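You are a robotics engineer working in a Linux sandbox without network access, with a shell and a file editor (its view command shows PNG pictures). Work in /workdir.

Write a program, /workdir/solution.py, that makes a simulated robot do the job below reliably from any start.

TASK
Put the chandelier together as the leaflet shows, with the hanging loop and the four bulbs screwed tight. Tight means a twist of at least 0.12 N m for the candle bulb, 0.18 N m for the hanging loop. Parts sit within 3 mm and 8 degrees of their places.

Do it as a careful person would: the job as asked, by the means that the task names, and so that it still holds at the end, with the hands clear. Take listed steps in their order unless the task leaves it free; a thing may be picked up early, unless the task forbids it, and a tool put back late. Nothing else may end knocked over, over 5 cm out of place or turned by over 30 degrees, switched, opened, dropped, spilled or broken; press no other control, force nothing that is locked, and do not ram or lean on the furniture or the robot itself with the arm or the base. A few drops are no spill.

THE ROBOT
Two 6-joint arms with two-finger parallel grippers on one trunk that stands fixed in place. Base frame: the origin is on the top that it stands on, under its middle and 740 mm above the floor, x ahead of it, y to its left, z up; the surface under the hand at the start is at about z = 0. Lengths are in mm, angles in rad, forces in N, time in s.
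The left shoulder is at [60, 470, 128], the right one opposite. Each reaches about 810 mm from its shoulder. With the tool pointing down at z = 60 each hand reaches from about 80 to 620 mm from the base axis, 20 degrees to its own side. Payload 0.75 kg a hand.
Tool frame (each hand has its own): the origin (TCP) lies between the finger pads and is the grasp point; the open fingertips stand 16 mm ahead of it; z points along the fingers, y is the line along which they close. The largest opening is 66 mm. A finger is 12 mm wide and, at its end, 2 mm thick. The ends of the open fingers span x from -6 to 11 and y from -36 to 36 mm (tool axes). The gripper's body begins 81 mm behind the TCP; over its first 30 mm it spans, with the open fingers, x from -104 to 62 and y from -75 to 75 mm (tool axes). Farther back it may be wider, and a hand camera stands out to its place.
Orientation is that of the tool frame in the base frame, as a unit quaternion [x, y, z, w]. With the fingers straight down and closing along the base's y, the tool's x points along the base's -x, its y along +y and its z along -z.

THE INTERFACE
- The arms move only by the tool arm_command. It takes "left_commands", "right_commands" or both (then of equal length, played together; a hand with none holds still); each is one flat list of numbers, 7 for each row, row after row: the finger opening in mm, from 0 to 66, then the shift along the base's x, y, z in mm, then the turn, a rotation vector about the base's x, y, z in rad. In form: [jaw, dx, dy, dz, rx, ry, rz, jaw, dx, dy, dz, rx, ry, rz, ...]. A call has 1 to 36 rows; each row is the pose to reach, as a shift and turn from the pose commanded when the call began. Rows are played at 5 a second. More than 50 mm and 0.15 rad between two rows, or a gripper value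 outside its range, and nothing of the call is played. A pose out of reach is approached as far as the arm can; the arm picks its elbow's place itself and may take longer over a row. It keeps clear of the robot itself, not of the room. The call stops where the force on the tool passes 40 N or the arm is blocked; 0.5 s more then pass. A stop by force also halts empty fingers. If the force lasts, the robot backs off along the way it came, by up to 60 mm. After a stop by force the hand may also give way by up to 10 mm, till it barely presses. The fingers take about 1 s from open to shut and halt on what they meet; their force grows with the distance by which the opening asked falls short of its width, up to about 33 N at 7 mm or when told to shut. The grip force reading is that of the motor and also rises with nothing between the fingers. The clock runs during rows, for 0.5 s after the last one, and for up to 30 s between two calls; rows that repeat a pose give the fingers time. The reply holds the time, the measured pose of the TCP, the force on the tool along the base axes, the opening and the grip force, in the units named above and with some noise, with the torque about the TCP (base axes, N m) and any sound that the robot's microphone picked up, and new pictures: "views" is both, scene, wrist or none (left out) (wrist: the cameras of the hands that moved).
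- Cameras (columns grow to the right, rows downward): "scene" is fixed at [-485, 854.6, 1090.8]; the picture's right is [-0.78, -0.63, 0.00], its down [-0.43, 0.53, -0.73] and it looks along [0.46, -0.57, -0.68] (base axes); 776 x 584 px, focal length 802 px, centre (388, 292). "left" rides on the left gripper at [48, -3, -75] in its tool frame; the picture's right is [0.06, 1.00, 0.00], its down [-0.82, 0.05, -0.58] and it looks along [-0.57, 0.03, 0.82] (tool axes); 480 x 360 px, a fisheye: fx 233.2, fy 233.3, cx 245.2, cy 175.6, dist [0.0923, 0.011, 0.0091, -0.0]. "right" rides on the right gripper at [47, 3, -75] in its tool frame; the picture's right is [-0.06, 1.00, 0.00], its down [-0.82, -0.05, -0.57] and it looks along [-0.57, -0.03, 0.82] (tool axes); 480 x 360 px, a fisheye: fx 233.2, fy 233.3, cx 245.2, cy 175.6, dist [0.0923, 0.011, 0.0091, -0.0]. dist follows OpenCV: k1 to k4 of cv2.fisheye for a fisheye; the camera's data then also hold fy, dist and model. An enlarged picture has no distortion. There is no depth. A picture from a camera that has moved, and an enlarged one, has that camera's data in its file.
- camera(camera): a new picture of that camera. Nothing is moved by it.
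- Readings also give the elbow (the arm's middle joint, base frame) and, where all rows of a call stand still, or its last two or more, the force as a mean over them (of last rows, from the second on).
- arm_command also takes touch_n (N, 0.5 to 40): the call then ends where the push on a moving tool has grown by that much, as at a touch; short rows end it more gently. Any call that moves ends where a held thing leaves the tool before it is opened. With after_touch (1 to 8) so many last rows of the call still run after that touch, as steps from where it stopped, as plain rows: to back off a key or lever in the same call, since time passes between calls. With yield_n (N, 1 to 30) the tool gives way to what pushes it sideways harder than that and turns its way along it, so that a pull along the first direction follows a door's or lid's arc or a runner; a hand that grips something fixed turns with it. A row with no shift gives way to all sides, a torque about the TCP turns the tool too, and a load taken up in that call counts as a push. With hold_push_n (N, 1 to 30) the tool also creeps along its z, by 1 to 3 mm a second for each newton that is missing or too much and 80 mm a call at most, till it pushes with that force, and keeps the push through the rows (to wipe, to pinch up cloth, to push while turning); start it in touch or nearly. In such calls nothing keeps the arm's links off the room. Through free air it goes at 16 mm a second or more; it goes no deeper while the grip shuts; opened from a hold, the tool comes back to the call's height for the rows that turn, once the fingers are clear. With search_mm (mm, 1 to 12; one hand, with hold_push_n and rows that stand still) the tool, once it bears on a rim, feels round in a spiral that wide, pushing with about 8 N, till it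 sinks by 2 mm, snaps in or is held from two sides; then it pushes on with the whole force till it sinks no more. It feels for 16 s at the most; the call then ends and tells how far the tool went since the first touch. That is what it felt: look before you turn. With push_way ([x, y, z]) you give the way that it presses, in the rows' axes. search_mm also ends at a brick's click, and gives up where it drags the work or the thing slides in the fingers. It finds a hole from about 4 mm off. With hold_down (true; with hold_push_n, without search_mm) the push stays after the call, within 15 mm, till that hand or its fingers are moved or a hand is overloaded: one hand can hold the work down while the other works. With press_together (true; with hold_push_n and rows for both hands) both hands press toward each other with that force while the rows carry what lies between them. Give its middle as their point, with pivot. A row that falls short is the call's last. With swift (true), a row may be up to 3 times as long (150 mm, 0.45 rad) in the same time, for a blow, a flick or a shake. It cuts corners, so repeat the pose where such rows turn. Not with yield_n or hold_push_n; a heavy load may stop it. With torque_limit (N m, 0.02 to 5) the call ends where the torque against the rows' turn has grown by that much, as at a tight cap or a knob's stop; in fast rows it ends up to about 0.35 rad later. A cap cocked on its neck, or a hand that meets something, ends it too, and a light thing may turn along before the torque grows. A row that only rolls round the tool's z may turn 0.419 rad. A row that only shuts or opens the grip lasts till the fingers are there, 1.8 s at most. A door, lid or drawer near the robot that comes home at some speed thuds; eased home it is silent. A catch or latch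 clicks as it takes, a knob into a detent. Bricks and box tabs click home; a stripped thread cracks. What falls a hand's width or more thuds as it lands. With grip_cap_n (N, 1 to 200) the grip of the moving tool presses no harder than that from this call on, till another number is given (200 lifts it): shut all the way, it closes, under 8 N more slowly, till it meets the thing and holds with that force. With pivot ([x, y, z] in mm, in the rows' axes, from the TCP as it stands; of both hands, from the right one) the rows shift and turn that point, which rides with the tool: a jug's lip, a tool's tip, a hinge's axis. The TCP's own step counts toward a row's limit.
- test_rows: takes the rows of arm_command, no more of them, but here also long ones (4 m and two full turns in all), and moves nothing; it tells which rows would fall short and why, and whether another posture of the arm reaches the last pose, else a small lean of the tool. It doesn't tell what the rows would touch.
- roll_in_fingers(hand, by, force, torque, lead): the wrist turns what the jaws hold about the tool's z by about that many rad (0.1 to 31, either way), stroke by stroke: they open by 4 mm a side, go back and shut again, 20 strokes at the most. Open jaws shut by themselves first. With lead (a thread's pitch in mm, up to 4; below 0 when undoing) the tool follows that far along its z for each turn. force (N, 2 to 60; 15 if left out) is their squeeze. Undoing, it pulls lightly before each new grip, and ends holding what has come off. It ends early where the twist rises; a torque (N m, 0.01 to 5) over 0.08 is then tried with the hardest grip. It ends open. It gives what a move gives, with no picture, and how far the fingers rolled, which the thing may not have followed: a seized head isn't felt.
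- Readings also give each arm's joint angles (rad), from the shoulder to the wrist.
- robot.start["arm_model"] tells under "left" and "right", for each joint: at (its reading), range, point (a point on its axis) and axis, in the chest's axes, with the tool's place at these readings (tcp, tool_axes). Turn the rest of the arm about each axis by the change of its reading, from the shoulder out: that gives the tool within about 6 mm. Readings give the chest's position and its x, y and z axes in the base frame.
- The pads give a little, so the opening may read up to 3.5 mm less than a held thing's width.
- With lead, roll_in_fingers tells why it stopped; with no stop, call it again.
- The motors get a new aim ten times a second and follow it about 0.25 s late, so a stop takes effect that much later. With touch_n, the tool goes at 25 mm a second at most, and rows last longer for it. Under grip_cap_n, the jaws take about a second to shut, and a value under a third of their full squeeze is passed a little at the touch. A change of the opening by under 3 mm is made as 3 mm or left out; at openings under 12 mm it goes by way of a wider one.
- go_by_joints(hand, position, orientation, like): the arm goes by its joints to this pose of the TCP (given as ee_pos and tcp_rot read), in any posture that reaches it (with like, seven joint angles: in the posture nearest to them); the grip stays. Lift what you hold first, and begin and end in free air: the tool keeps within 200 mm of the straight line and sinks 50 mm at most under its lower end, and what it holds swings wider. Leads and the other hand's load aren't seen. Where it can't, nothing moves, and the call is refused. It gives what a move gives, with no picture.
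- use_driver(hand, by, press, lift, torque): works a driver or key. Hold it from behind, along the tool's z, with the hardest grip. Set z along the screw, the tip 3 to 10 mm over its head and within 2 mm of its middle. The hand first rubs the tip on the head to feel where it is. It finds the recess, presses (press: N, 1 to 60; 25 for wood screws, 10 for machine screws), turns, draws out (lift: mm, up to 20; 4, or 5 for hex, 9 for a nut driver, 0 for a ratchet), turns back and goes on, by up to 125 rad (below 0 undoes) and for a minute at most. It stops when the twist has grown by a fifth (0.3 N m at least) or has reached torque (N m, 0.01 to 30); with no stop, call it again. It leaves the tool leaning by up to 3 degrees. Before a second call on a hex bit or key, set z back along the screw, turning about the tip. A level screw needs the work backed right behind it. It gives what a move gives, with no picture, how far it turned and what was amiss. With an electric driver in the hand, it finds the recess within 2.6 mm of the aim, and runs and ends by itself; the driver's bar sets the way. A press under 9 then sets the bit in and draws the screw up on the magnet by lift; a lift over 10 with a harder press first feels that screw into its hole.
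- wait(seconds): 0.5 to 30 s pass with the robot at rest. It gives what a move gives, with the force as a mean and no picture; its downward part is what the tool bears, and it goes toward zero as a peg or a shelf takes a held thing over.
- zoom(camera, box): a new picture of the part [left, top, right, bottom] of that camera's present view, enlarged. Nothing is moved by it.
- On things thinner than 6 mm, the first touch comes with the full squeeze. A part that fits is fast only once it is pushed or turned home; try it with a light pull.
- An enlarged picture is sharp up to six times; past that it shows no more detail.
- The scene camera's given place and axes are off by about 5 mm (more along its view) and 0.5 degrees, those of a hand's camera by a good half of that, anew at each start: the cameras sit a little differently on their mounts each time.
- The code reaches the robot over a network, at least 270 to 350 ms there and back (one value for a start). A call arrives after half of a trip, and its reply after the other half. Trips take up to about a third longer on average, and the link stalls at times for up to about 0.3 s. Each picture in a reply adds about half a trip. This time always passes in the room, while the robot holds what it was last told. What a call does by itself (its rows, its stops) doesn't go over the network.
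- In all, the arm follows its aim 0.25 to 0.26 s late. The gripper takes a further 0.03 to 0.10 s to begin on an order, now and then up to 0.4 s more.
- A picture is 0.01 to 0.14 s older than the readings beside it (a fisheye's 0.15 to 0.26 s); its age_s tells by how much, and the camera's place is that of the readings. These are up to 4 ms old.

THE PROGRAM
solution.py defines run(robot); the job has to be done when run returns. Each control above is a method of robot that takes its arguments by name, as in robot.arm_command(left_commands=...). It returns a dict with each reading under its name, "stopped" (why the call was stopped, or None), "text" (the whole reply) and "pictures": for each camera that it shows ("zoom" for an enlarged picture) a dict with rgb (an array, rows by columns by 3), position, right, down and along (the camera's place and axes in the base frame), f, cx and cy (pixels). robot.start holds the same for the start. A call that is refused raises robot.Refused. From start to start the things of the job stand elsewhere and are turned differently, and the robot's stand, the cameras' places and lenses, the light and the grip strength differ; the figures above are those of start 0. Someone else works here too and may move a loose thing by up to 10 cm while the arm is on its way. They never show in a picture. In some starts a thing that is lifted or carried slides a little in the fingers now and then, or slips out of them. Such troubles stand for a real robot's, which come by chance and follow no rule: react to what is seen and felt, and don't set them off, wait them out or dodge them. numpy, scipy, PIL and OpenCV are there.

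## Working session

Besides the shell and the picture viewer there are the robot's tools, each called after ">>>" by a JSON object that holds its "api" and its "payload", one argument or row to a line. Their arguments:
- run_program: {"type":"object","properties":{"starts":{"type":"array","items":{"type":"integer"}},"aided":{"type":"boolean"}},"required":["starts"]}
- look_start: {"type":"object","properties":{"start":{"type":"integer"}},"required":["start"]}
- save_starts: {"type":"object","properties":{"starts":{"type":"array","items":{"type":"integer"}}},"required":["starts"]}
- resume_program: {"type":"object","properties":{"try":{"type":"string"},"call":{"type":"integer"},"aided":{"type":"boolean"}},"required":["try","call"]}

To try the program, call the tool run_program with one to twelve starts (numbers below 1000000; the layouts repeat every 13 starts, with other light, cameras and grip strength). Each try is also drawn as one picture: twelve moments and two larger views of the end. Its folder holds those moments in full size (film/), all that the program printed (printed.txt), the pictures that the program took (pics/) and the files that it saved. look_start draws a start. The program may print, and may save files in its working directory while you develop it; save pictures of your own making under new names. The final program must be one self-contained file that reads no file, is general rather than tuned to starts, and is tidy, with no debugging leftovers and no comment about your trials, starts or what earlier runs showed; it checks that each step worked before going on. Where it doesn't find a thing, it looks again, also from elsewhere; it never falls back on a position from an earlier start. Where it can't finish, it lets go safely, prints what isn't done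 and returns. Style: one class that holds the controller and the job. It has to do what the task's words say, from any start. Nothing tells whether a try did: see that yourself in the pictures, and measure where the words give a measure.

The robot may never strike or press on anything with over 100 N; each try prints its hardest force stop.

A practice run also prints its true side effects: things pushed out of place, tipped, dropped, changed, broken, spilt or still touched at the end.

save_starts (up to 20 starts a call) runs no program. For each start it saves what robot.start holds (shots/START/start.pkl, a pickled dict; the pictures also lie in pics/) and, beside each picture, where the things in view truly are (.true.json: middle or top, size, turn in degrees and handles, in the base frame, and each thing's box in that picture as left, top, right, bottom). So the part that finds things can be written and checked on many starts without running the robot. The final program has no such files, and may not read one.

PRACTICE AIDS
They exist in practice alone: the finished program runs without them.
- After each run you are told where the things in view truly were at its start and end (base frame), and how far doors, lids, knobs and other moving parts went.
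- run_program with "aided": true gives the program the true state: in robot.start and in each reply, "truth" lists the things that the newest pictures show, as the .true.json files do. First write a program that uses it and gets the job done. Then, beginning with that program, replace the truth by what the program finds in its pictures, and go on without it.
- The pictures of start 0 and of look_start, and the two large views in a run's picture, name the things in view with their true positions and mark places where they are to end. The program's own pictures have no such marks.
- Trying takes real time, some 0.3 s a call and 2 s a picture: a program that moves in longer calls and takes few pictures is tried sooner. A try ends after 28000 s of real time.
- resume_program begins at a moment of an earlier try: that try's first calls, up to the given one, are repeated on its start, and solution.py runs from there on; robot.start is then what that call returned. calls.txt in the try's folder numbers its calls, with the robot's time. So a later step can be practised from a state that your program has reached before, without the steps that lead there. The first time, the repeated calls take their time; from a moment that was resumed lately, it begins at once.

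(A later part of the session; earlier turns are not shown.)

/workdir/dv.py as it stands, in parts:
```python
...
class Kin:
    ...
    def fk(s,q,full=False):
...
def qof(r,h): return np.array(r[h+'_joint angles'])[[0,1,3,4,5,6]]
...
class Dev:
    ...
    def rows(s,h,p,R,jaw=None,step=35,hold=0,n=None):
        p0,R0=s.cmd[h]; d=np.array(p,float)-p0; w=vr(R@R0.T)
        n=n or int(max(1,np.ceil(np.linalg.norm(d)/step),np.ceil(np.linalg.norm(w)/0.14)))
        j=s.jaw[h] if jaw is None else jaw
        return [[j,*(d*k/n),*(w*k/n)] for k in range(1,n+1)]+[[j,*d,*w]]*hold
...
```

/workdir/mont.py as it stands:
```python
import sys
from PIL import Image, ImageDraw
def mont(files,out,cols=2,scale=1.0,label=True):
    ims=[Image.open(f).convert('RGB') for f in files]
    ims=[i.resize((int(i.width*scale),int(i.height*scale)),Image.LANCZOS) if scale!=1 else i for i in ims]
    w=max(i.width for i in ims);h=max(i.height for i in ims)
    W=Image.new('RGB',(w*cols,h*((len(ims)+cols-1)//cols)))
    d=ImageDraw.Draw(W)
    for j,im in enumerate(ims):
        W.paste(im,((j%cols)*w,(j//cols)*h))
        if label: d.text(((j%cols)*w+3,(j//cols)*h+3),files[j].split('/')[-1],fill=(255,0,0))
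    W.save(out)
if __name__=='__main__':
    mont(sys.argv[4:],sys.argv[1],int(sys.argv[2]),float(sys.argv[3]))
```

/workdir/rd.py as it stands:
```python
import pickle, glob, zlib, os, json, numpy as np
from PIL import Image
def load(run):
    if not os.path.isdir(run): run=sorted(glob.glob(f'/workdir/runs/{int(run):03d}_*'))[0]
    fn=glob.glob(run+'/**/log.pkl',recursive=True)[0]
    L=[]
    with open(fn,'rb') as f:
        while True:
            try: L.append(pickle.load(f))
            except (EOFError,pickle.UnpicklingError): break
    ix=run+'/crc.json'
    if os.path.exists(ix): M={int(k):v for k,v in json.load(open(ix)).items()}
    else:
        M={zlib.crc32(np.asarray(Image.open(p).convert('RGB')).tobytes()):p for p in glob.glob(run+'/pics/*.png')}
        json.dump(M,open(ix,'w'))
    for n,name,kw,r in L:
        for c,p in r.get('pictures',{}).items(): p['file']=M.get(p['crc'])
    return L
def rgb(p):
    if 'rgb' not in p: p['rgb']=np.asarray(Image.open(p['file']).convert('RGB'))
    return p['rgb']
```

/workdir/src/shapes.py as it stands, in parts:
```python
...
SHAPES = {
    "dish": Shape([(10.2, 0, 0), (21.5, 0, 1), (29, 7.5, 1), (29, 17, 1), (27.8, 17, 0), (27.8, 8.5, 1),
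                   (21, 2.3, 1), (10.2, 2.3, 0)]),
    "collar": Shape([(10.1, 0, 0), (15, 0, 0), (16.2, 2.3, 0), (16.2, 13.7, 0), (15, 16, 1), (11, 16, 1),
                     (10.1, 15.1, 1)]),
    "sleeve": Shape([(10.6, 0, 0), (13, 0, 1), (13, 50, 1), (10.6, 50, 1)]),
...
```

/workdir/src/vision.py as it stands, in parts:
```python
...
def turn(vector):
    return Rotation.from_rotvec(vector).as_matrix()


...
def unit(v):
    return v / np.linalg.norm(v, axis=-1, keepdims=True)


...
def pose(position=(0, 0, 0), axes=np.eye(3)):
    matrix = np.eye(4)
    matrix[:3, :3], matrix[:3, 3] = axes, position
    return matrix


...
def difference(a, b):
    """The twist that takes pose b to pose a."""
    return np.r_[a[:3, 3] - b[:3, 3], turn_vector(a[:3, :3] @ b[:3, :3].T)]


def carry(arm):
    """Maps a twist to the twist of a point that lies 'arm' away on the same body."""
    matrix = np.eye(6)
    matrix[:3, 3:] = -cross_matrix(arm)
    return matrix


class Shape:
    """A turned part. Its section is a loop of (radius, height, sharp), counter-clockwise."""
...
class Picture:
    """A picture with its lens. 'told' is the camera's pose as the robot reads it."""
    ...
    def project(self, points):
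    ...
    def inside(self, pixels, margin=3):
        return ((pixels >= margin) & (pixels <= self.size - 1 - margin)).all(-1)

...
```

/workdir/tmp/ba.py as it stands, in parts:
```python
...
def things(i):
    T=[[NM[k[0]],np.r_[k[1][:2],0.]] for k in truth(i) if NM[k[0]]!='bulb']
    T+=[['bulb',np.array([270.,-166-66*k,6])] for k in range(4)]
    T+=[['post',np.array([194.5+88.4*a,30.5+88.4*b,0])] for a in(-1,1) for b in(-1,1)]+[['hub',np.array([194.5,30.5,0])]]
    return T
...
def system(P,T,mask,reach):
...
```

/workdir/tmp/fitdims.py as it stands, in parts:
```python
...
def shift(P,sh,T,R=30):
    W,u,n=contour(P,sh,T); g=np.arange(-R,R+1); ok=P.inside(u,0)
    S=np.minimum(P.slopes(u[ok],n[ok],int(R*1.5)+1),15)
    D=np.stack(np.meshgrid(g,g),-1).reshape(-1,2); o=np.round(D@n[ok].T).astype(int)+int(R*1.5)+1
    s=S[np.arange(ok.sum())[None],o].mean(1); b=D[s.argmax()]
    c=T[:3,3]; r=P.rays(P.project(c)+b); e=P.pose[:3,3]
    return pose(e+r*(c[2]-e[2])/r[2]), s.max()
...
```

View /workdir/tmp/a.png

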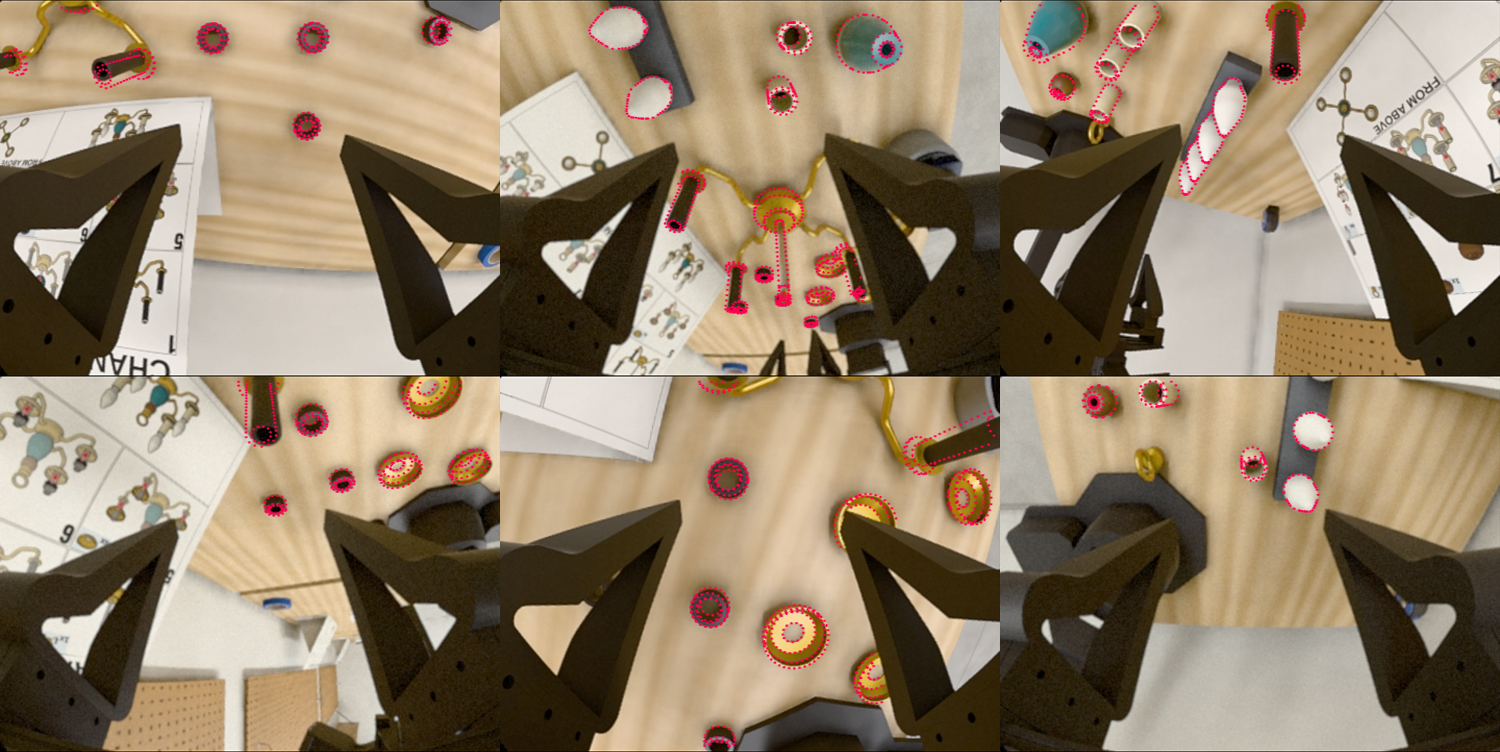

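```bash
cd /workdir; sed -i 's/194\.5/190./g; s/30\.5/30./g' tmp/ba.py; python3 tmp/ba.py 4 9 | tail -39 | cut -c1-120
cat > tmp/kfit.py <<'EOF'
import sys; sys.path.insert(0,'/workdir'); sys.path.insert(0,'/workdir/src')
import pickle,dv
from vision import *
start,D=pickle.load(open(f'/workdir/tmp/ba{sys.argv[1]}.pkl','rb'))
np.set_printoptions(suppress=True,linewidth=170,precision=2)
for h in('left','right'):
    K=dv.Kin(start,h); rows=[]
    for hh,r,told,true,cov in D:
        if hh!=h: continue
        q=dv.qof(r,h); p,R,J,P,A=K.fk(q,True); c=told[:3,3]
        Jc=carry(c-p)@J
        m=[(3,(P[1]+P[2])/2,.8),(4,(P[2]+P[4])/2,.6),(6,p-R[:,2]*110,.9)]
        tau=np.array([sum(A[j]@np.cross(x-P[j],[0,0,-9.8*mm])/1000 for k,x,mm in m if j<k-1 or k==6) for j in range(6)])
        rows.append(dict(q=q,Jc=Jc,R=R,c=c,tau=tau,d=difference(true,told),cov=cov,F=np.r_[r[h+'_contact_force'],r[h+'_moment']],J=J,fkerr=p-r[h+'_ee_pos']))
    print('fk err',np.abs([x['fkerr'] for x in rows]).max(0))
    def feats(x,use):
        F=[];S=[]
        if 'o' in use: F.append(x['Jc']*np.pi/180); S+=[2]*6
        if 'm' in use: B=np.zeros((6,6));B[:3,:3]=x['R'];B[3:,3:]=x['R']*np.pi/180; F.append(B); S+=[3]*3+[.4]*3
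        if 'g' in use: F.append(x['Jc']*x['tau']*np.pi/180); S+=[.01,.3,.3,3,3,.01]
        if 'b' in use: B=carry(x['c']-[60,470 if h=='left' else -470,0]);B[:,3:]*=np.pi/180; F.append(B); S+=[2]*3+[.3]*3
        if 's' in use: F.append(x['Jc']*(x['q']-[1,0,1.6,0,1.4,1])*np.pi/180); S+=[.7]*6
        if 'f' in use:
            t=x['J'][:3].T@x['F'][:3]/1000+x['J'][3:].T@x['F'][3:]; F.append(x['Jc']*np.sign(t)*np.pi/180); S+=[.3]*6
        return np.hstack(F),np.array(S,float)
    for use in['om','omg','omgb','omgs','omgf','omgbsf']:
        S=feats(rows[0],use)[1]; H=np.diag(1/S**2); g=0
        for x in rows:
            F=feats(x,use)[0]; W=np.linalg.inv(x['cov']+np.diag(np.r_[[.2]*3,[.001]*3]**2)); H=H+F.T@W@F; g=g+F.T@W@x['d']
        th=np.linalg.solve(H,g); E=np.array([x['d']-feats(x,use)[0]@th for x in rows])
        print(h,use,'rms',np.sqrt((E[:,:3]**2).mean(0)),np.degrees(np.sqrt((E[:,3:]**2).mean(0))),'\n     ',th)
EOF
python3 tmp/kfit.py 4
```

```text
l [ 0.78 -0.15  1.75  0.01  1.54  0.79] [ 8.1 -5.8 -1.8] [-0.26  0.74  4.95] sd 1.0 0.2 0.68
l [ 0.85 -0.32  2.2   0.02  1.27 -0.19] [-1.2  0.1 -3.5] [-1.94  0.47  4.66] sd 0.5 0.11 0.41
l [ 1.08 -0.14  2.04  0.02  1.25  0.03] [-0.3 -7.5  0.4] [0.05 0.92 4.88] sd 0.5 0.13 0.47
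l [ 1.27 -0.55  2.31 -0.11  0.88  0.27] [-1.9 -8.1  0.7] [-1.14  2.29  4.19] sd 0.6 0.14 0.55
l [ 1.27 -0.1   1.8  -0.    0.93  0.05] [-4.3 -7.2  0.9] [-0.73  2.18  4.34] sd 0.7 0.1 0.61
l [ 1.19  0.31  1.34  0.05  0.99 -0.05] [-3.  -8.4  1.8] [-0.47  2.29  4.24] sd 0.5 0.1 0.82
l [ 1.22  0.12  1.45  0.02  1.59 -0.  ] [-1.3 -7.3 -2.2] [0.08 0.35 4.65] sd 0.7 0.14 0.69
l [ 0.88 -0.47  2.09  0.01  1.51  0.87] [ 6.2 -5.4 -1.3] [-0.36  0.53  4.72] sd 1.0 0.2 0.62
l [ 0.89 -0.48  2.1  -0.02  1.51  1.94] [ 7.2 -1.9 -3.7] [0.06 0.01 4.78] sd 1.2 0.24 0.67
l [ 0.96 -0.27  2.07 -0.03  1.35  2.71] [ 4.9  5.4 -1.6] [-0.56 -0.16  4.83] sd 0.6 0.14 0.58
l [ 0.81 -0.44  2.43  0.38  0.75  2.33] [ 6.2  3.6 -3. ] [-0.75  2.11  4.34] sd 0.4 0.11 0.52
l [ 1.01 -0.48  2.37  0.32  0.85  2.44] [ 3.6  4.4 -1.8] [-0.76  1.57  4.35] sd 0.6 0.13 0.42
l [1.12 0.31 1.32 0.22 1.07 2.64] [ 9.5  1.1 -4. ] [-0.23  2.78  3.96] sd 0.5 0.1 0.52
l [ 0.96 -0.28  1.95 -0.02  1.48  2.53] [ 6.6  4.7 -1.8] [-0.51  0.04  4.82] sd 0.8 0.16 0.57
l [ 0.94 -0.29  1.95  0.    1.47  0.94] [ 4.6 -3.7 -1.1] [-0.74  0.24  4.7 ] sd 0.9 0.2 0.55
r [ 0.84 -0.2   1.75 -0.    1.59  0.83] [-5.6  9.6 -0.9] [-0.69 -3.34 -1.42] sd 1.2 0.25 0.84
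r [ 1.13 -0.3   2.01  0.    1.43  0.09] [-5.7  4.4  1.7] [ 0.44 -2.92 -0.79] sd 0.6 0.14 0.6
r [ 1.22 -0.07  1.79  0.01  1.43 -0.17] [-6.   3.7  2.4] [ 0.55 -2.77 -0.72] sd 0.5 0.11 0.49
r [ 1.32 -0.41  2.16  0.06  0.87 -0.11] [-8.1  1.2  2.5] [ 1.19 -2.11 -0.31] sd 0.5 0.09 0.43
r [ 1.32  0.07  1.61  0.06  0.95 -0.11] [-8.9  0.5  1.8] [ 1.23 -1.76 -0.56] sd 0.6 0.09 0.45
r [ 0.87 -0.46  2.03  0.01  1.56 -0.18] [-5.7  3.8  1.9] [-0.55 -3.28 -1.31] sd 0.7 0.13 0.61
r [ 0.87 -0.46  2.03  0.01  1.56 -0.18] [-5.4  3.9  1.9] [-0.56 -3.23 -1.29] sd 0.7 0.13 0.61
r [ 1.19  0.58  0.93  0.03  1.13 -0.04] [-10.2   2.4   2.4] [ 0.75 -1.68 -1.17] sd 0.7 0.12 0.4
r [1.3  0.58 0.75 0.   1.82 0.08] [-10.4   4.7   1.5] [ 0.92 -2.66 -1.88] sd 0.8 0.18 0.4
r [ 1.12  0.01  1.6  -0.01  1.55  1.1 ] [-5.   9.2 -0.4] [ 0.49 -2.82 -1.17] sd 0.9 0.19 0.72
r [ 1.04 -0.12  1.74 -0.01  1.56  2.6 ] [-0.   5.6  5.6] [ 1.3  -3.44 -0.99] sd 0.7 0.15 0.71
r [ 1.03 -0.3   2.    0.35  1.1   2.32] [0.6 5.8 2.7] [ 0.23 -2.04 -1.41] sd 0.9 0.17 0.66
r [ 0.79 -0.52  2.08 -0.01  1.6   2.18] [2.3 7.3 3.6] [-0.36 -3.26 -1.15] sd 1.5 0.32 0.75
r [1.15 0.61 0.83 0.24 1.29 2.62] [-3.9  5.6  4.2] [ 1.09 -2.05 -1.65] sd 0.5 0.1 0.53
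r [ 1.05 -0.13  1.75 -0.01  1.55  2.09] [0.6 9.3 2.3] [ 0.6  -2.87 -1.08] sd 0.8 0.17 0.74
bulb [ 270.34 -166.89    5.88]
bulb [ 270.04 -232.56    5.94]
bulb [ 269.77 -298.21    5.71]
bulb [ 269.69 -363.85    5.15]
post [100.53 -58.54  -1.25]
post [9.9280e+01 1.1777e+02 9.0000e-02]
post [274.86 -59.47   2.37]
post [275.14 117.36   2.57]
hub [186.53  29.6    2.03]
fk err [0.48 0.72 0.54]
left om rms [1.51 2.22 1.09] [0.51 0.31 0.13] 
      [-0.3   0.11 -0.2   0.36  0.    4.23 -3.94 -1.47  2.24  0.13  0.04 -0.2 ]
left omg rms [1.52 2.19 1.12] [0.5  0.31 0.13] 
      [-0.31 -0.06 -0.08  0.36  0.01  4.23 -4.01 -1.54  2.47  0.11  0.04 -0.18  0.    0.03 -0.02 -0.14  0.03 -0.  ]
left omgb rms [1.44 2.05 1.07] [0.49 0.31 0.14] 
      [-0.12  1.01 -0.52  0.21 -0.46  4.45 -4.03 -1.5   5.2   0.1   0.07 -0.16  0.    0.01  0.19  0.96  0.19 -0.    0.86 -1.24  4.82 -0.91 -0.28  0.  ]
left omgs rms [1.45 2.   1.21] [0.5  0.31 0.14] 
      [-0.43 -1.28  0.05  0.44  0.15  4.15 -3.85 -1.48  3.29  0.09  0.03 -0.14  0.    0.28 -0.11 -1.66 -0.04 -0.    0.55 -1.17  0.22 -0.81 -0.15 -0.03]
left omgf rms [1.56 2.19 1.17] [0.49 0.32 0.13] 
      [-0.28 -0.08 -0.17  0.35  0.04  4.25 -4.03 -1.52  2.65  0.12  0.05 -0.18  0.    0.02 -0.   -0.09  0.07 -0.    0.04  0.05 -0.05 -0.05  0.03  0.05]
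left omgbsf rms [1.37 2.02 1.19] [0.48 0.3  0.15] 
      [-0.21 -0.05 -0.31  0.14 -0.25  4.38 -3.81 -1.48  4.54  0.1   0.06 -0.15  0.    0.21  0.11 -1.1   0.39 -0.    0.73 -2.68  3.24 -1.02 -0.24  0.    0.46 -0.88  0.23 -0.96
  0.15 -0.04  0.03  0.09 -0.07 -0.04  0.06  0.01]
fk err [0.82 0.66 0.66]
right om rms [2.49 1.15 0.94] [0.24 0.43 0.16] 
      [ 1.3   0.    0.19 -2.24 -2.    2.38  2.7   3.13 -3.91  0.12  0.28  0.05]
right omg rms [2.27 1.35 0.91] [0.24 0.39 0.15] 
      [ 1.34 -0.21 -0.67 -2.24 -1.95  2.44  2.45  3.1  -3.51  0.15  0.35  0.03  0.    0.02  0.24  0.92 -0.44 -0.  ]
right omgb rms [0.92 1.03 0.85] [0.2  0.2  0.12] 
      [ 0.87 -0.22  0.01 -2.67 -1.88  2.04  2.6   2.64 -6.48  0.04  0.34  0.03  0.    0.   -0.07 -0.36  0.01 -0.   -6.35  0.61 -3.5  -0.29  0.31  0.02]
right omgs rms [2.35 1.2  0.9 ] [0.24 0.4  0.16] 
      [ 1.34  0.05 -1.14 -2.24 -1.96  2.45  2.45  3.21 -3.37  0.16  0.34  0.04  0.   -0.04  0.38  1.46 -0.33 -0.   -0.05  0.21 -0.11  0.32  0.16  0.06]
right omgf rms [2.3  1.29 0.88] [0.24 0.39 0.15] 
      [ 1.36 -0.29 -0.76 -2.25 -1.97  2.45  2.37  3.02 -3.58  0.14  0.36  0.04  0.    0.04  0.28  0.97 -0.52 -0.   -0.03 -0.06  0.04  0.03 -0.01  0.03]
right omgbsf rms [0.96 0.96 0.81] [0.2 0.2 0.1] 
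      [ 0.75 -0.32 -0.25 -2.73 -1.91  1.93  2.6   2.53 -6.5   0.03  0.34  0.03  0.   -0.02  0.09 -0.61 -0.85 -0.   -6.93  1.73 -2.92 -0.26  0.36  0.02  0.29 -0.01 -0.25 -0.07
 -0.44 -0.01  0.   -0.07  0.04 -0.01  0.03  0.01]
```

```bash
cd /workdir; cat > tmp/ba_scene.py <<'EOF'
import sys; sys.path.insert(0,'/workdir/tmp')
from ba import *
import glob
np.set_printoptions(suppress=True,linewidth=170,precision=2)
from fitdims import shift
runs=[('/workdir/runs/005_start5',5),('/workdir/runs/005_start12',12),('/workdir/runs/002_start9',9)]
RAYS=[]
for run,i in runs:
    Ps=[]
    for f in sorted(glob.glob(run+'/pics/*zoom.png')):
        c=json.load(open(f[:-3]+'json')); c['rgb']=np.asarray(Image.open(f).convert('RGB')); Ps.append(Picture(c))
    T=things(i); obs=[]
    for j,(k,p) in enumerate(T):
        for P in Ps:
            sh=SHAPES[k]
            if not (P.inside(P.project(p+[0,0,sh.top]),20) and P.inside(P.project(p+[0,0,sh.bottom]),20)): continue
            X,s=shift(P,sh,pose(p),40); t=[[k,X[:3,3].copy()]]
            for reach in(6,4,3,2,2):
                o=system(P,t,None,reach)
                if not o: break
                _,c,h,g,fr,N=o[0]; t[0][1][:2]+=np.linalg.solve(h[:2,:2]+np.eye(2)*.01,g[:2])
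            if o and fr>.45: m=np.r_[0,0,(sh.top+sh.bottom)/2]; obs.append((j,k,p+m,unit(t[0][1]+m-P.pose[:3,3]),fr))
    from scipy.optimize import least_squares
    e=Ps[0].told[:3,3]; par=[o for o in obs if o[1] not in('post','hub')]
    def res(x):
        R=turn(x[3:]); return np.r_[np.concatenate([np.cross(o[2]-e-x[:3],R@o[3])/.3 for o in par]),x[:3]/5,x[3:]/.008]
    s=least_squares(res,np.zeros(6),loss='soft_l1'); x=s.x; print(i,'cam corr',x[:3],np.degrees(x[3:]),'rms',np.sqrt(np.mean(s.fun[:-6]**2))*.3,len(par))
    for j,k,p,d,fr in obs:
        if k in('post','hub'):
            d=turn(x[3:])@d; E=e+x[:3]; RAYS.append((i,j-len(T),E,d,p[2])); print('   ',j-len(T),(E+d*(p[2]-E[2])/d[2]),round(fr,2))
for j in range(-5,0):
    A=np.zeros((3,3));B=np.zeros(3)
    for i,jj,E,d,z in RAYS:
        if jj==j: M=np.eye(3)-np.outer(d,d);A+=M;B+=M@E;zz=z
    print(j,np.linalg.solve(A,B)-[0,0,zz])
EOF
python3 tmp/ba_scene.py
```

```text
5 cam corr [ 7.03 -3.19 -3.18] [-0.18  0.37 -0.26] rms 0.1951250358558163 20
    -5 [ 99.67 -62.05  72.2 ] 0.97
    -5 [ 99.66 -62.06  72.2 ] 0.98
    -4 [ 99.76 115.92  72.2 ] 0.86
    -3 [276.19 -60.59  72.2 ] 0.79
    -2 [276.3  117.02  72.2 ] 0.88
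12 cam corr [-7.29 -9.62  4.42] [-0.23 -0.29  0.1 ] rms 0.22030572097988885 17
9 cam corr [ 0.19 -2.78  5.59] [0.06 0.58 0.11] rms 0.20691437939067622 16
    -5 [ 98.49 -57.32  72.2 ] 0.56
    -4 [ 99.15 121.17  72.2 ] 0.55
    -4 [ 98.85 120.74  72.2 ] 0.49
    -3 [275.59 -57.3   72.2 ] 0.63
    -2 [276.   120.21  72.2 ] 0.65
    -2 [275.78 120.05  72.2 ] 0.56
    -2 [275.76 120.21  72.2 ] 0.65
    -2 [275.79 120.06  72.2 ] 0.59
    -1 [187.43  31.59  73.55] 0.62
    -1 [187.39  31.71  73.55] 0.64
-5 [ 96.92 -58.66   3.45]
-4 [ 97.16 118.63   3.87]
-3 [273.9  -58.3    2.39]
-2 [274.23 118.68   2.44]
-1 [-278.01 -397.28  908.44]
```

```bash
cd /workdir; python3 - <<'EOF'
s=open('src/shapes.py').read()
a=s.index('    "post"')
s=s[:a]+'''    "post": Shape([(0, 37, 0), (16, 37, 1), (16, 40, 1), (9.5, 40, 1), (9.5, 110.4, 0), (8.5, 111.5, 0),
                   (7.2, 111.5, 0), (6.2, 110.5, 1), (6.2, 97, 0), (0, 97, 0)]),
    "hub": Shape([(0, 0, 0), (27, 0, 0), (33.3, 8.6, 1), (33.3, 23.8, 1), (19, 34, 0), (20, 34, 1), (20, 40, 1),
                  (5, 40, 1), (5, 136.5, 1), (5.01, 147.6, 1), (3.9, 149.1, 1), (0, 149.1, 0)]),
}
'''
open('src/shapes.py','w').write(s)
EOF
sed -i 's/190\./185./g' tmp/ba.py; sed -i 's/shift(P,sh,pose(p),40)/shift(P,sh,pose(p),60)/' tmp/ba_scene.py; python3 tmp/ba_scene.py;  python3 tmp/ba.py 4 9 | tail -39 | cut -c1-120; python3 tmp/kfit.py 4
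```

```text
5 cam corr [ 7.03 -3.19 -3.18] [-0.18  0.37 -0.26] rms 0.1951250358558163 20
    -5 [ 98.01 -60.05  74.25] 0.77
    -5 [ 98.01 -60.07  74.25] 0.77
    -4 [ 98.09 117.37  74.25] 0.79
    -3 [274.01 -58.6   74.25] 0.6
    -2 [274.15 118.42  74.25] 0.76
12 cam corr [-7.29 -9.62  4.42] [-0.23 -0.29  0.1 ] rms 0.22030572097988885 17
    -4 [ 98.17 120.2   74.25] 0.81
9 cam corr [ 0.19 -2.78  5.59] [0.06 0.58 0.11] rms 0.20691437939067622 16
    -5 [ 97.86 -57.96  74.25] 0.48
    -3 [274.15 -58.31  74.25] 0.49
    -2 [274.96 119.13  74.25] 0.61
    -2 [274.75 119.06  74.25] 0.55
    -2 [274.82 119.02  74.25] 0.59
    -2 [274.87 119.17  74.25] 0.54
    -1 [186.42  30.67  74.55] 0.63
-5 [ 96.96 -58.63   1.48]
-4 [ 97.1  118.32   1.4 ]
-3 [273.93 -58.43   0.2 ]
-2 [274.37 118.71   0.53]
-1 [-262.53 -383.02  877.19]
l [ 0.78 -0.15  1.75  0.01  1.54  0.79] [ 6.9 -5.8 -2.3] [-0.24  0.5   4.85] sd 1.0 0.19 0.69
l [ 0.85 -0.32  2.2   0.02  1.27 -0.19] [-0.4 -1.2 -2.8] [-1.54  0.66  4.65] sd 0.6 0.16 0.36
l [ 1.08 -0.14  2.04  0.02  1.25  0.03] [ 1.4 -3.6 -0.4] [-0.83  1.34  4.52] sd 0.6 0.16 0.37
l [ 1.27 -0.55  2.31 -0.11  0.88  0.27] [-2.5 -7.7  0.9] [-1.11  2.24  4.16] sd 0.5 0.1 0.65
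l [ 1.27 -0.1   1.8  -0.    0.93  0.05] [-4.7 -7.2  0.9] [-0.76  2.16  4.38] sd 0.6 0.09 0.66
l [ 1.19  0.31  1.34  0.05  0.99 -0.05] [-0.4 -6.7 -0.7] [-1.14  3.28  4.3 ] sd 0.7 0.14 0.65
l [ 1.22  0.12  1.45  0.02  1.59 -0.  ] [-3.6 -7.8 -1.4] [0.24 0.08 4.77] sd 0.7 0.13 0.77
l [ 0.88 -0.47  2.09  0.01  1.51  0.87] [ 5.5 -6.8 -1.5] [-0.08  0.36  4.76] sd 0.9 0.18 0.7
l [ 0.89 -0.48  2.1  -0.02  1.51  1.94] [ 7.6 -2.2 -3.5] [0.11 0.08 4.82] sd 1.2 0.24 0.66
l [ 0.96 -0.27  2.07 -0.03  1.35  2.71] [ 4.9  5.6 -1.6] [-0.57 -0.16  4.82] sd 0.6 0.14 0.66
l [ 0.81 -0.44  2.43  0.38  0.75  2.33] [ 7.   4.7 -3.6] [-0.96  2.3   4.33] sd 0.4 0.1 0.63
l [ 1.01 -0.48  2.37  0.32  0.85  2.44] [ 4.9  3.6 -2.2] [-0.58  1.83  4.4 ] sd 0.5 0.11 0.49
l [1.12 0.31 1.32 0.22 1.07 2.64] [ 8.4  0.2 -3.2] [0.01 2.71 4.14] sd 0.5 0.1 0.51
l [ 0.96 -0.28  1.95 -0.02  1.48  2.53] [ 7.1  4.5 -2. ] [-0.43  0.13  4.85] sd 0.8 0.16 0.58
l [ 0.94 -0.29  1.95  0.    1.47  0.94] [ 4.5 -6.5 -2.2] [-0.19  0.14  4.8 ] sd 0.8 0.17 0.71
r [ 0.84 -0.2   1.75 -0.    1.59  0.83] [-4.9  7.9 -0.8] [-0.39 -3.17 -1.29] sd 1.2 0.25 0.83
r [ 1.13 -0.3   2.01  0.    1.43  0.09] [-5.2  3.4  1.4] [ 0.63 -2.85 -0.66] sd 0.6 0.13 0.57
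r [ 1.22 -0.07  1.79  0.01  1.43 -0.17] [-5.4  3.4  2.4] [ 0.6  -2.59 -0.72] sd 0.5 0.1 0.51
r [ 1.32 -0.41  2.16  0.06  0.87 -0.11] [-8.2  1.2  5.5] [ 1.05 -1.55 -0.49] sd 0.5 0.12 0.44
r [ 1.32  0.07  1.61  0.06  0.95 -0.11] [-9.5  1.5  1.6] [ 1.18 -1.87 -0.55] sd 0.5 0.08 0.45
r [ 0.87 -0.46  2.03  0.01  1.56 -0.18] [-3.9  2.5  1. ] [-0.29 -2.99 -1.1 ] sd 0.7 0.13 0.6
r [ 0.87 -0.46  2.03  0.01  1.56 -0.18] [-3.7  2.8  1.1] [-0.34 -2.94 -1.17] sd 0.7 0.12 0.61
r [ 1.19  0.58  0.93  0.03  1.13 -0.04] [-6.1  3.8  2.6] [ 0.6  -0.86 -0.98] sd 1.5 0.25 0.4
r [1.3  0.58 0.75 0.   1.82 0.08] [-9.2  6.1  5.4] [ 0.41 -2.23 -1.85] sd 0.7 0.15 0.43
r [ 1.12  0.01  1.6  -0.01  1.55  1.1 ] [-5.3  8.8 -0.3] [ 0.54 -2.82 -1.07] sd 0.9 0.19 0.73
r [ 1.04 -0.12  1.74 -0.01  1.56  2.6 ] [-0.4  5.5  5.5] [ 1.3  -3.49 -0.96] sd 0.7 0.15 0.73
r [ 1.03 -0.3   2.    0.35  1.1   2.32] [2.4 4.1 4.3] [ 0.51 -1.46 -1.19] sd 0.8 0.16 0.69
r [ 0.79 -0.52  2.08 -0.01  1.6   2.18] [2.1 7.  3.5] [-0.3  -3.29 -1.09] sd 1.5 0.33 0.73
r [1.15 0.61 0.83 0.24 1.29 2.62] [-4.   6.4  4.4] [ 1.04 -2.02 -1.6 ] sd 0.5 0.1 0.52
r [ 1.05 -0.13  1.75 -0.01  1.55  2.09] [0.  8.6 2.5] [ 0.72 -2.94 -1.  ] sd 0.8 0.17 0.74
bulb [ 270.11 -167.03    5.68]
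bulb [ 269.89 -232.74    5.92]
bulb [ 269.67 -298.25    5.82]
bulb [ 269.59 -363.55    5.41]
post [ 96.31 -58.72   0.63]
post [ 96.27 118.34   1.15]
post [273.85 -59.37   0.78]
post [274.46 117.9    0.53]
hub [185.23  29.22   1.3 ]
fk err [0.48 0.72 0.54]
left om rms [1.65 2.03 0.87] [0.46 0.45 0.13] 
      [-0.21 -0.01 -0.05  0.29 -0.1   4.36 -3.72 -1.97  2.15  0.04  0.   -0.2 ]
left omg rms [1.66 2.01 0.86] [0.45 0.44 0.13] 
      [-0.22 -0.02 -0.01  0.29 -0.13  4.35 -3.73 -2.02  1.99  0.04 -0.   -0.2   0.    0.01 -0.   -0.39 -0.07 -0.  ]
left omgb rms [1.59 1.82 0.79] [0.44 0.43 0.13] 
      [ 0.01  0.41 -0.32  0.12 -0.66  4.62 -3.69 -2.01  4.73  0.    0.02 -0.16  0.    0.01  0.25  0.7   0.04 -0.    1.11 -1.22  5.31 -0.59 -0.04 -0.  ]
left omgs rms [1.62 1.83 0.86] [0.43 0.44 0.15] 
      [-0.28 -1.62  1.02  0.33 -0.16  4.31 -3.59 -1.91  1.96  0.03 -0.03 -0.17  0.    0.35 -0.3  -1.92  0.41 -0.    0.32 -1.85  0.11 -0.75  0.2  -0.04]
left omgf rms [1.65 2.02 0.84] [0.45 0.44 0.13] 
      [-0.22 -0.08 -0.02  0.29 -0.1   4.35 -3.75 -1.97  2.07  0.05  0.   -0.2   0.    0.02 -0.   -0.35 -0.04 -0.    0.01 -0.02 -0.04 -0.03  0.04  0.04]
left omgbsf rms [1.58 1.75 0.8 ] [0.41 0.42 0.14] 
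      [ 0.   -0.72  0.93  0.07 -0.73  4.62 -3.55 -1.93  3.92  0.02 -0.   -0.16  0.    0.28 -0.09 -0.8   1.09 -0.    1.29 -2.16  4.82 -0.75 -0.07  0.    0.16 -1.34  0.14 -0.71
  0.61 -0.04 -0.    0.01 -0.05 -0.03  0.05  0.03]
fk err [0.82 0.66 0.66]
right om rms [2.42 0.74 1.59] [0.24 0.41 0.1 ] 
      [ 1.31 -0.08  0.13 -2.2  -1.88  2.37  2.48  2.9  -3.4   0.08  0.31  0.03]
right omg rms [2.25 0.95 1.57] [0.23 0.39 0.1 ] 
      [ 1.34 -0.47  0.16 -2.21 -1.85  2.44  2.05  3.02 -2.68  0.13  0.41  0.01  0.    0.04  0.    0.79 -0.04 -0.  ]
right omgb rms [1.74 0.71 1.48] [0.21 0.35 0.07] 
      [ 0.97 -0.54  0.83 -2.74 -1.94  2.12  2.31  2.66 -4.58  0.04  0.4   0.01  0.    0.04 -0.23 -0.1   0.48  0.   -6.09  1.35 -1.46 -0.12  0.49  0.02]
right omgs rms [2.24 0.97 1.49] [0.22 0.4  0.1 ] 
      [ 1.36 -1.18  0.83 -2.21 -1.98  2.46  2.    3.04 -3.09  0.13  0.42  0.01  0.    0.2  -0.17  1.88  0.64 -0.   -0.06 -0.8   0.08  0.79  0.44  0.03]
right omgf rms [2.27 0.95 1.57] [0.23 0.39 0.1 ] 
      [ 1.35 -0.47  0.15 -2.21 -1.85  2.44  2.08  3.   -2.79  0.13  0.41  0.01  0.    0.05 -0.    0.77 -0.04 -0.   -0.02  0.01 -0.04  0.01  0.02  0.01]
right omgbsf rms [1.66 0.72 1.34] [0.2  0.35 0.07] 
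      [ 0.86 -1.24  1.35 -2.83 -2.02  2.01  2.39  2.55 -5.3   0.03  0.39  0.01  0.    0.17 -0.3   0.27 -0.14  0.   -6.83  2.44 -1.3  -0.06  0.55  0.02  0.24 -0.9  -0.22  0.5
 -0.33 -0.02  0.02  0.01 -0.02 -0.03  0.05 -0.01]
```

>>> {"api": "save_starts", "payload": {
  "starts": [13,14,15,16,17,18,19,20,21,22,23,24,25,26,27,28,29,30,31,32]
}}

```text
shots/13: start.pkl, pics/000_scene.true.json, pics/000_right.true.json, pics/000_left.true.json
shots/14: start.pkl, pics/000_scene.true.json, pics/000_right.true.json, pics/000_left.true.json
shots/15: start.pkl, pics/000_scene.true.json, pics/000_right.true.json, pics/000_left.true.json
shots/16: start.pkl, pics/000_scene.true.json, pics/000_right.true.json, pics/000_left.true.json
shots/17: start.pkl, pics/000_scene.true.json, pics/000_right.true.json, pics/000_left.true.json
shots/18: start.pkl, pics/000_scene.true.json, pics/000_right.true.json, pics/000_left.true.json
shots/19: start.pkl, pics/000_scene.true.json, pics/000_right.true.json, pics/000_left.true.json
shots/20: start.pkl, pics/000_scene.true.json, pics/000_right.true.json, pics/000_left.true.json
shots/21: start.pkl, pics/000_scene.true.json, pics/000_right.true.json, pics/000_left.true.json
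shots/22: start.pkl, pics/000_scene.true.json, pics/000_right.true.json, pics/000_left.true.json
shots/23: start.pkl, pics/000_scene.true.json, pics/000_right.true.json, pics/000_left.true.json
shots/24: start.pkl, pics/000_scene.true.json, pics/000_right.true.json, pics/000_left.true.json
shots/25: start.pkl, pics/000_scene.true.json, pics/000_right.true.json, pics/000_left.true.json
shots/26: start.pkl, pics/000_scene.true.json, pics/000_right.true.json, pics/000_left.true.json
shots/27: start.pkl, pics/000_scene.true.json, pics/000_right.true.json, pics/000_left.true.json
shots/28: start.pkl, pics/000_scene.true.json, pics/000_right.true.json, pics/000_left.true.json
shots/29: start.pkl, pics/000_scene.true.json, pics/000_right.true.json, pics/000_left.true.json
shots/30: start.pkl, pics/000_scene.true.json, pics/000_right.true.json, pics/000_left.true.json
shots/31: start.pkl, pics/000_scene.true.json, pics/000_right.true.json, pics/000_left.true.json
shots/32: start.pkl, pics/000_scene.true.json, pics/000_right.true.json, pics/000_left.true.json
```

>>> {"api": "save_starts", "payload": {
  "starts": [33,34,35,36,37,38,39,40,41,42,43,44,45,46,47,48,49,50,51,52]
}}

```text
shots/33: start.pkl, pics/000_scene.true.json, pics/000_right.true.json, pics/000_left.true.json
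shots/34: start.pkl, pics/000_scene.true.json, pics/000_right.true.json, pics/000_left.true.json
shots/35: start.pkl, pics/000_scene.true.json, pics/000_right.true.json, pics/000_left.true.json
shots/36: start.pkl, pics/000_scene.true.json, pics/000_right.true.json, pics/000_left.true.json
shots/37: start.pkl, pics/000_scene.true.json, pics/000_right.true.json, pics/000_left.true.json
shots/38: start.pkl, pics/000_scene.true.json, pics/000_right.true.json, pics/000_left.true.json
shots/39: start.pkl, pics/000_scene.true.json, pics/000_right.true.json, pics/000_left.true.json
shots/40: start.pkl, pics/000_scene.true.json, pics/000_right.true.json, pics/000_left.true.json
shots/41: start.pkl, pics/000_scene.true.json, pics/000_right.true.json, pics/000_left.true.json
shots/42: start.pkl, pics/000_scene.true.json, pics/000_right.true.json, pics/000_left.true.json
shots/43: start.pkl, pics/000_scene.true.json, pics/000_right.true.json, pics/000_left.true.json
shots/44: start.pkl, pics/000_scene.true.json, pics/000_right.true.json, pics/000_left.true.json
shots/45: start.pkl, pics/000_scene.true.json, pics/000_right.true.json, pics/000_left.true.json
shots/46: start.pkl, pics/000_scene.true.json, pics/000_right.true.json, pics/000_left.true.json
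shots/47: start.pkl, pics/000_scene.true.json, pics/000_right.true.json, pics/000_left.true.json
shots/48: start.pkl, pics/000_scene.true.json, pics/000_right.true.json, pics/000_left.true.json
shots/49: start.pkl, pics/000_scene.true.json, pics/000_right.true.json, pics/000_left.true.json
shots/50: start.pkl, pics/000_scene.true.json, pics/000_right.true.json, pics/000_left.true.json
shots/51: start.pkl, pics/000_scene.true.json, pics/000_right.true.json, pics/000_left.true.json
shots/52: start.pkl, pics/000_scene.true.json, pics/000_right.true.json, pics/000_left.true.json
```

```bash
cd /workdir
python3 -c "
import mont
mont.mont([f'shots/{i}/pics/000_{c}.png' for i in range(13,53,2) for c in ('left','right')][:36],'tmp/a.png',6,0.53,False)
import pickle,numpy as np
for i in range(0,53,4):
    s=pickle.load(open(f'shots/{i}/start.pkl','rb')); p=s['pictures']
    print(i,p['scene']['position'],p['scene']['f'],p['left']['f'],p['left']['cx'],p['left']['cy'],p['left']['dist'],p['right']['f'],s['left_ee_pos'],s['right_ee_pos'],s['left_gripper_width'])
"
```

```text
0 [-485.   854.6 1090.8] 802.3 233.2 245.2 175.6 [ 0.0923  0.011   0.0091 -0.    ] 233.2 [284.0, 54.8, 277.1] [314.4, -161.7, 241.3] 66.1
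4 [-364.2  501.6  944.9] 685.0 233.2 245.2 175.6 [ 0.0923  0.011   0.0091 -0.    ] 233.2 [345.2, 73.4, 239.6] [402.8, -314.4, 241.2] 66.0
8 [-576.8  872.5 1004.8] 802.3 233.2 245.2 175.6 [ 0.0923  0.011   0.0091 -0.    ] 233.2 [341.6, 89.2, 239.4] [335.6, -249.0, 241.6] 66.0
12 [-300.5 -653.5  685.7] 782.2 233.2 245.2 175.6 [ 0.0923  0.011   0.0091 -0.    ] 233.2 [345.2, 71.4, 238.9] [301.0, -186.3, 300.4] 66.0
16 [-298.2 -349.9  952.7] 709.8 233.2 245.2 175.6 [ 0.0923  0.011   0.0091 -0.    ] 233.2 [286.9, 31.9, 239.0] [323.6, -265.6, 289.8] 65.9
20 [-347.   632.4  844.3] 685.0 233.2 245.2 175.6 [ 0.0923  0.011   0.0091 -0.    ] 233.2 [341.5, 88.7, 239.8] [395.5, -471.8, 234.6] 66.0
24 [-377.1 -461.7  893.1] 710.0 233.2 245.2 175.6 [ 0.0923  0.011   0.0091 -0.    ] 233.2 [286.7, 38.5, 269.0] [344.1, -236.9, 241.8] 66.0
28 [-487.3  441.9  890.9] 699.3 233.2 245.2 175.6 [ 0.0923  0.011   0.0091 -0.    ] 233.2 [343.9, 77.1, 239.4] [386.6, -305.8, 241.6] 66.1
32 [-480.2 -549.   688. ] 692.7 233.2 245.2 175.6 [ 0.0923  0.011   0.0091 -0.    ] 233.2 [287.7, 14.1, 239.3] [295.1, -297.3, 351.3] 66.1
36 [-379.2 -411.4  827.2] 685.9 233.2 245.2 175.6 [ 0.0923  0.011   0.0091 -0.    ] 233.2 [347.7, 58.4, 239.2] [316.9, -154.1, 240.6] 65.9
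40 [-713.1  707.3  913. ] 802.3 233.2 245.2 175.6 [ 0.0923  0.011   0.0091 -0.    ] 233.2 [346.7, 63.6, 239.2] [339.0, -244.9, 242.0] 65.9
44 [ -59.7 -495.7  952.2] 665.2 233.2 245.2 175.6 [ 0.0923  0.011   0.0091 -0.    ] 233.2 [348.2, 58.2, 239.3] [280.3, -216.1, 304.2] 66.0
48 [-274.4 -613.   762.5] 740.3 233.2 245.2 175.6 [ 0.0923  0.011   0.0091 -0.    ] 233.2 [288.3, 11.7, 239.1] [280.2, -217.6, 321.9] 66.0
52 [-628.7  541.5 1217.1] 802.3 233.2 245.2 175.6 [ 0.0923  0.011   0.0091 -0.    ] 233.2 [343.2, 81.2, 239.3] [282.9, -213.5, 321.1] 66.0
```

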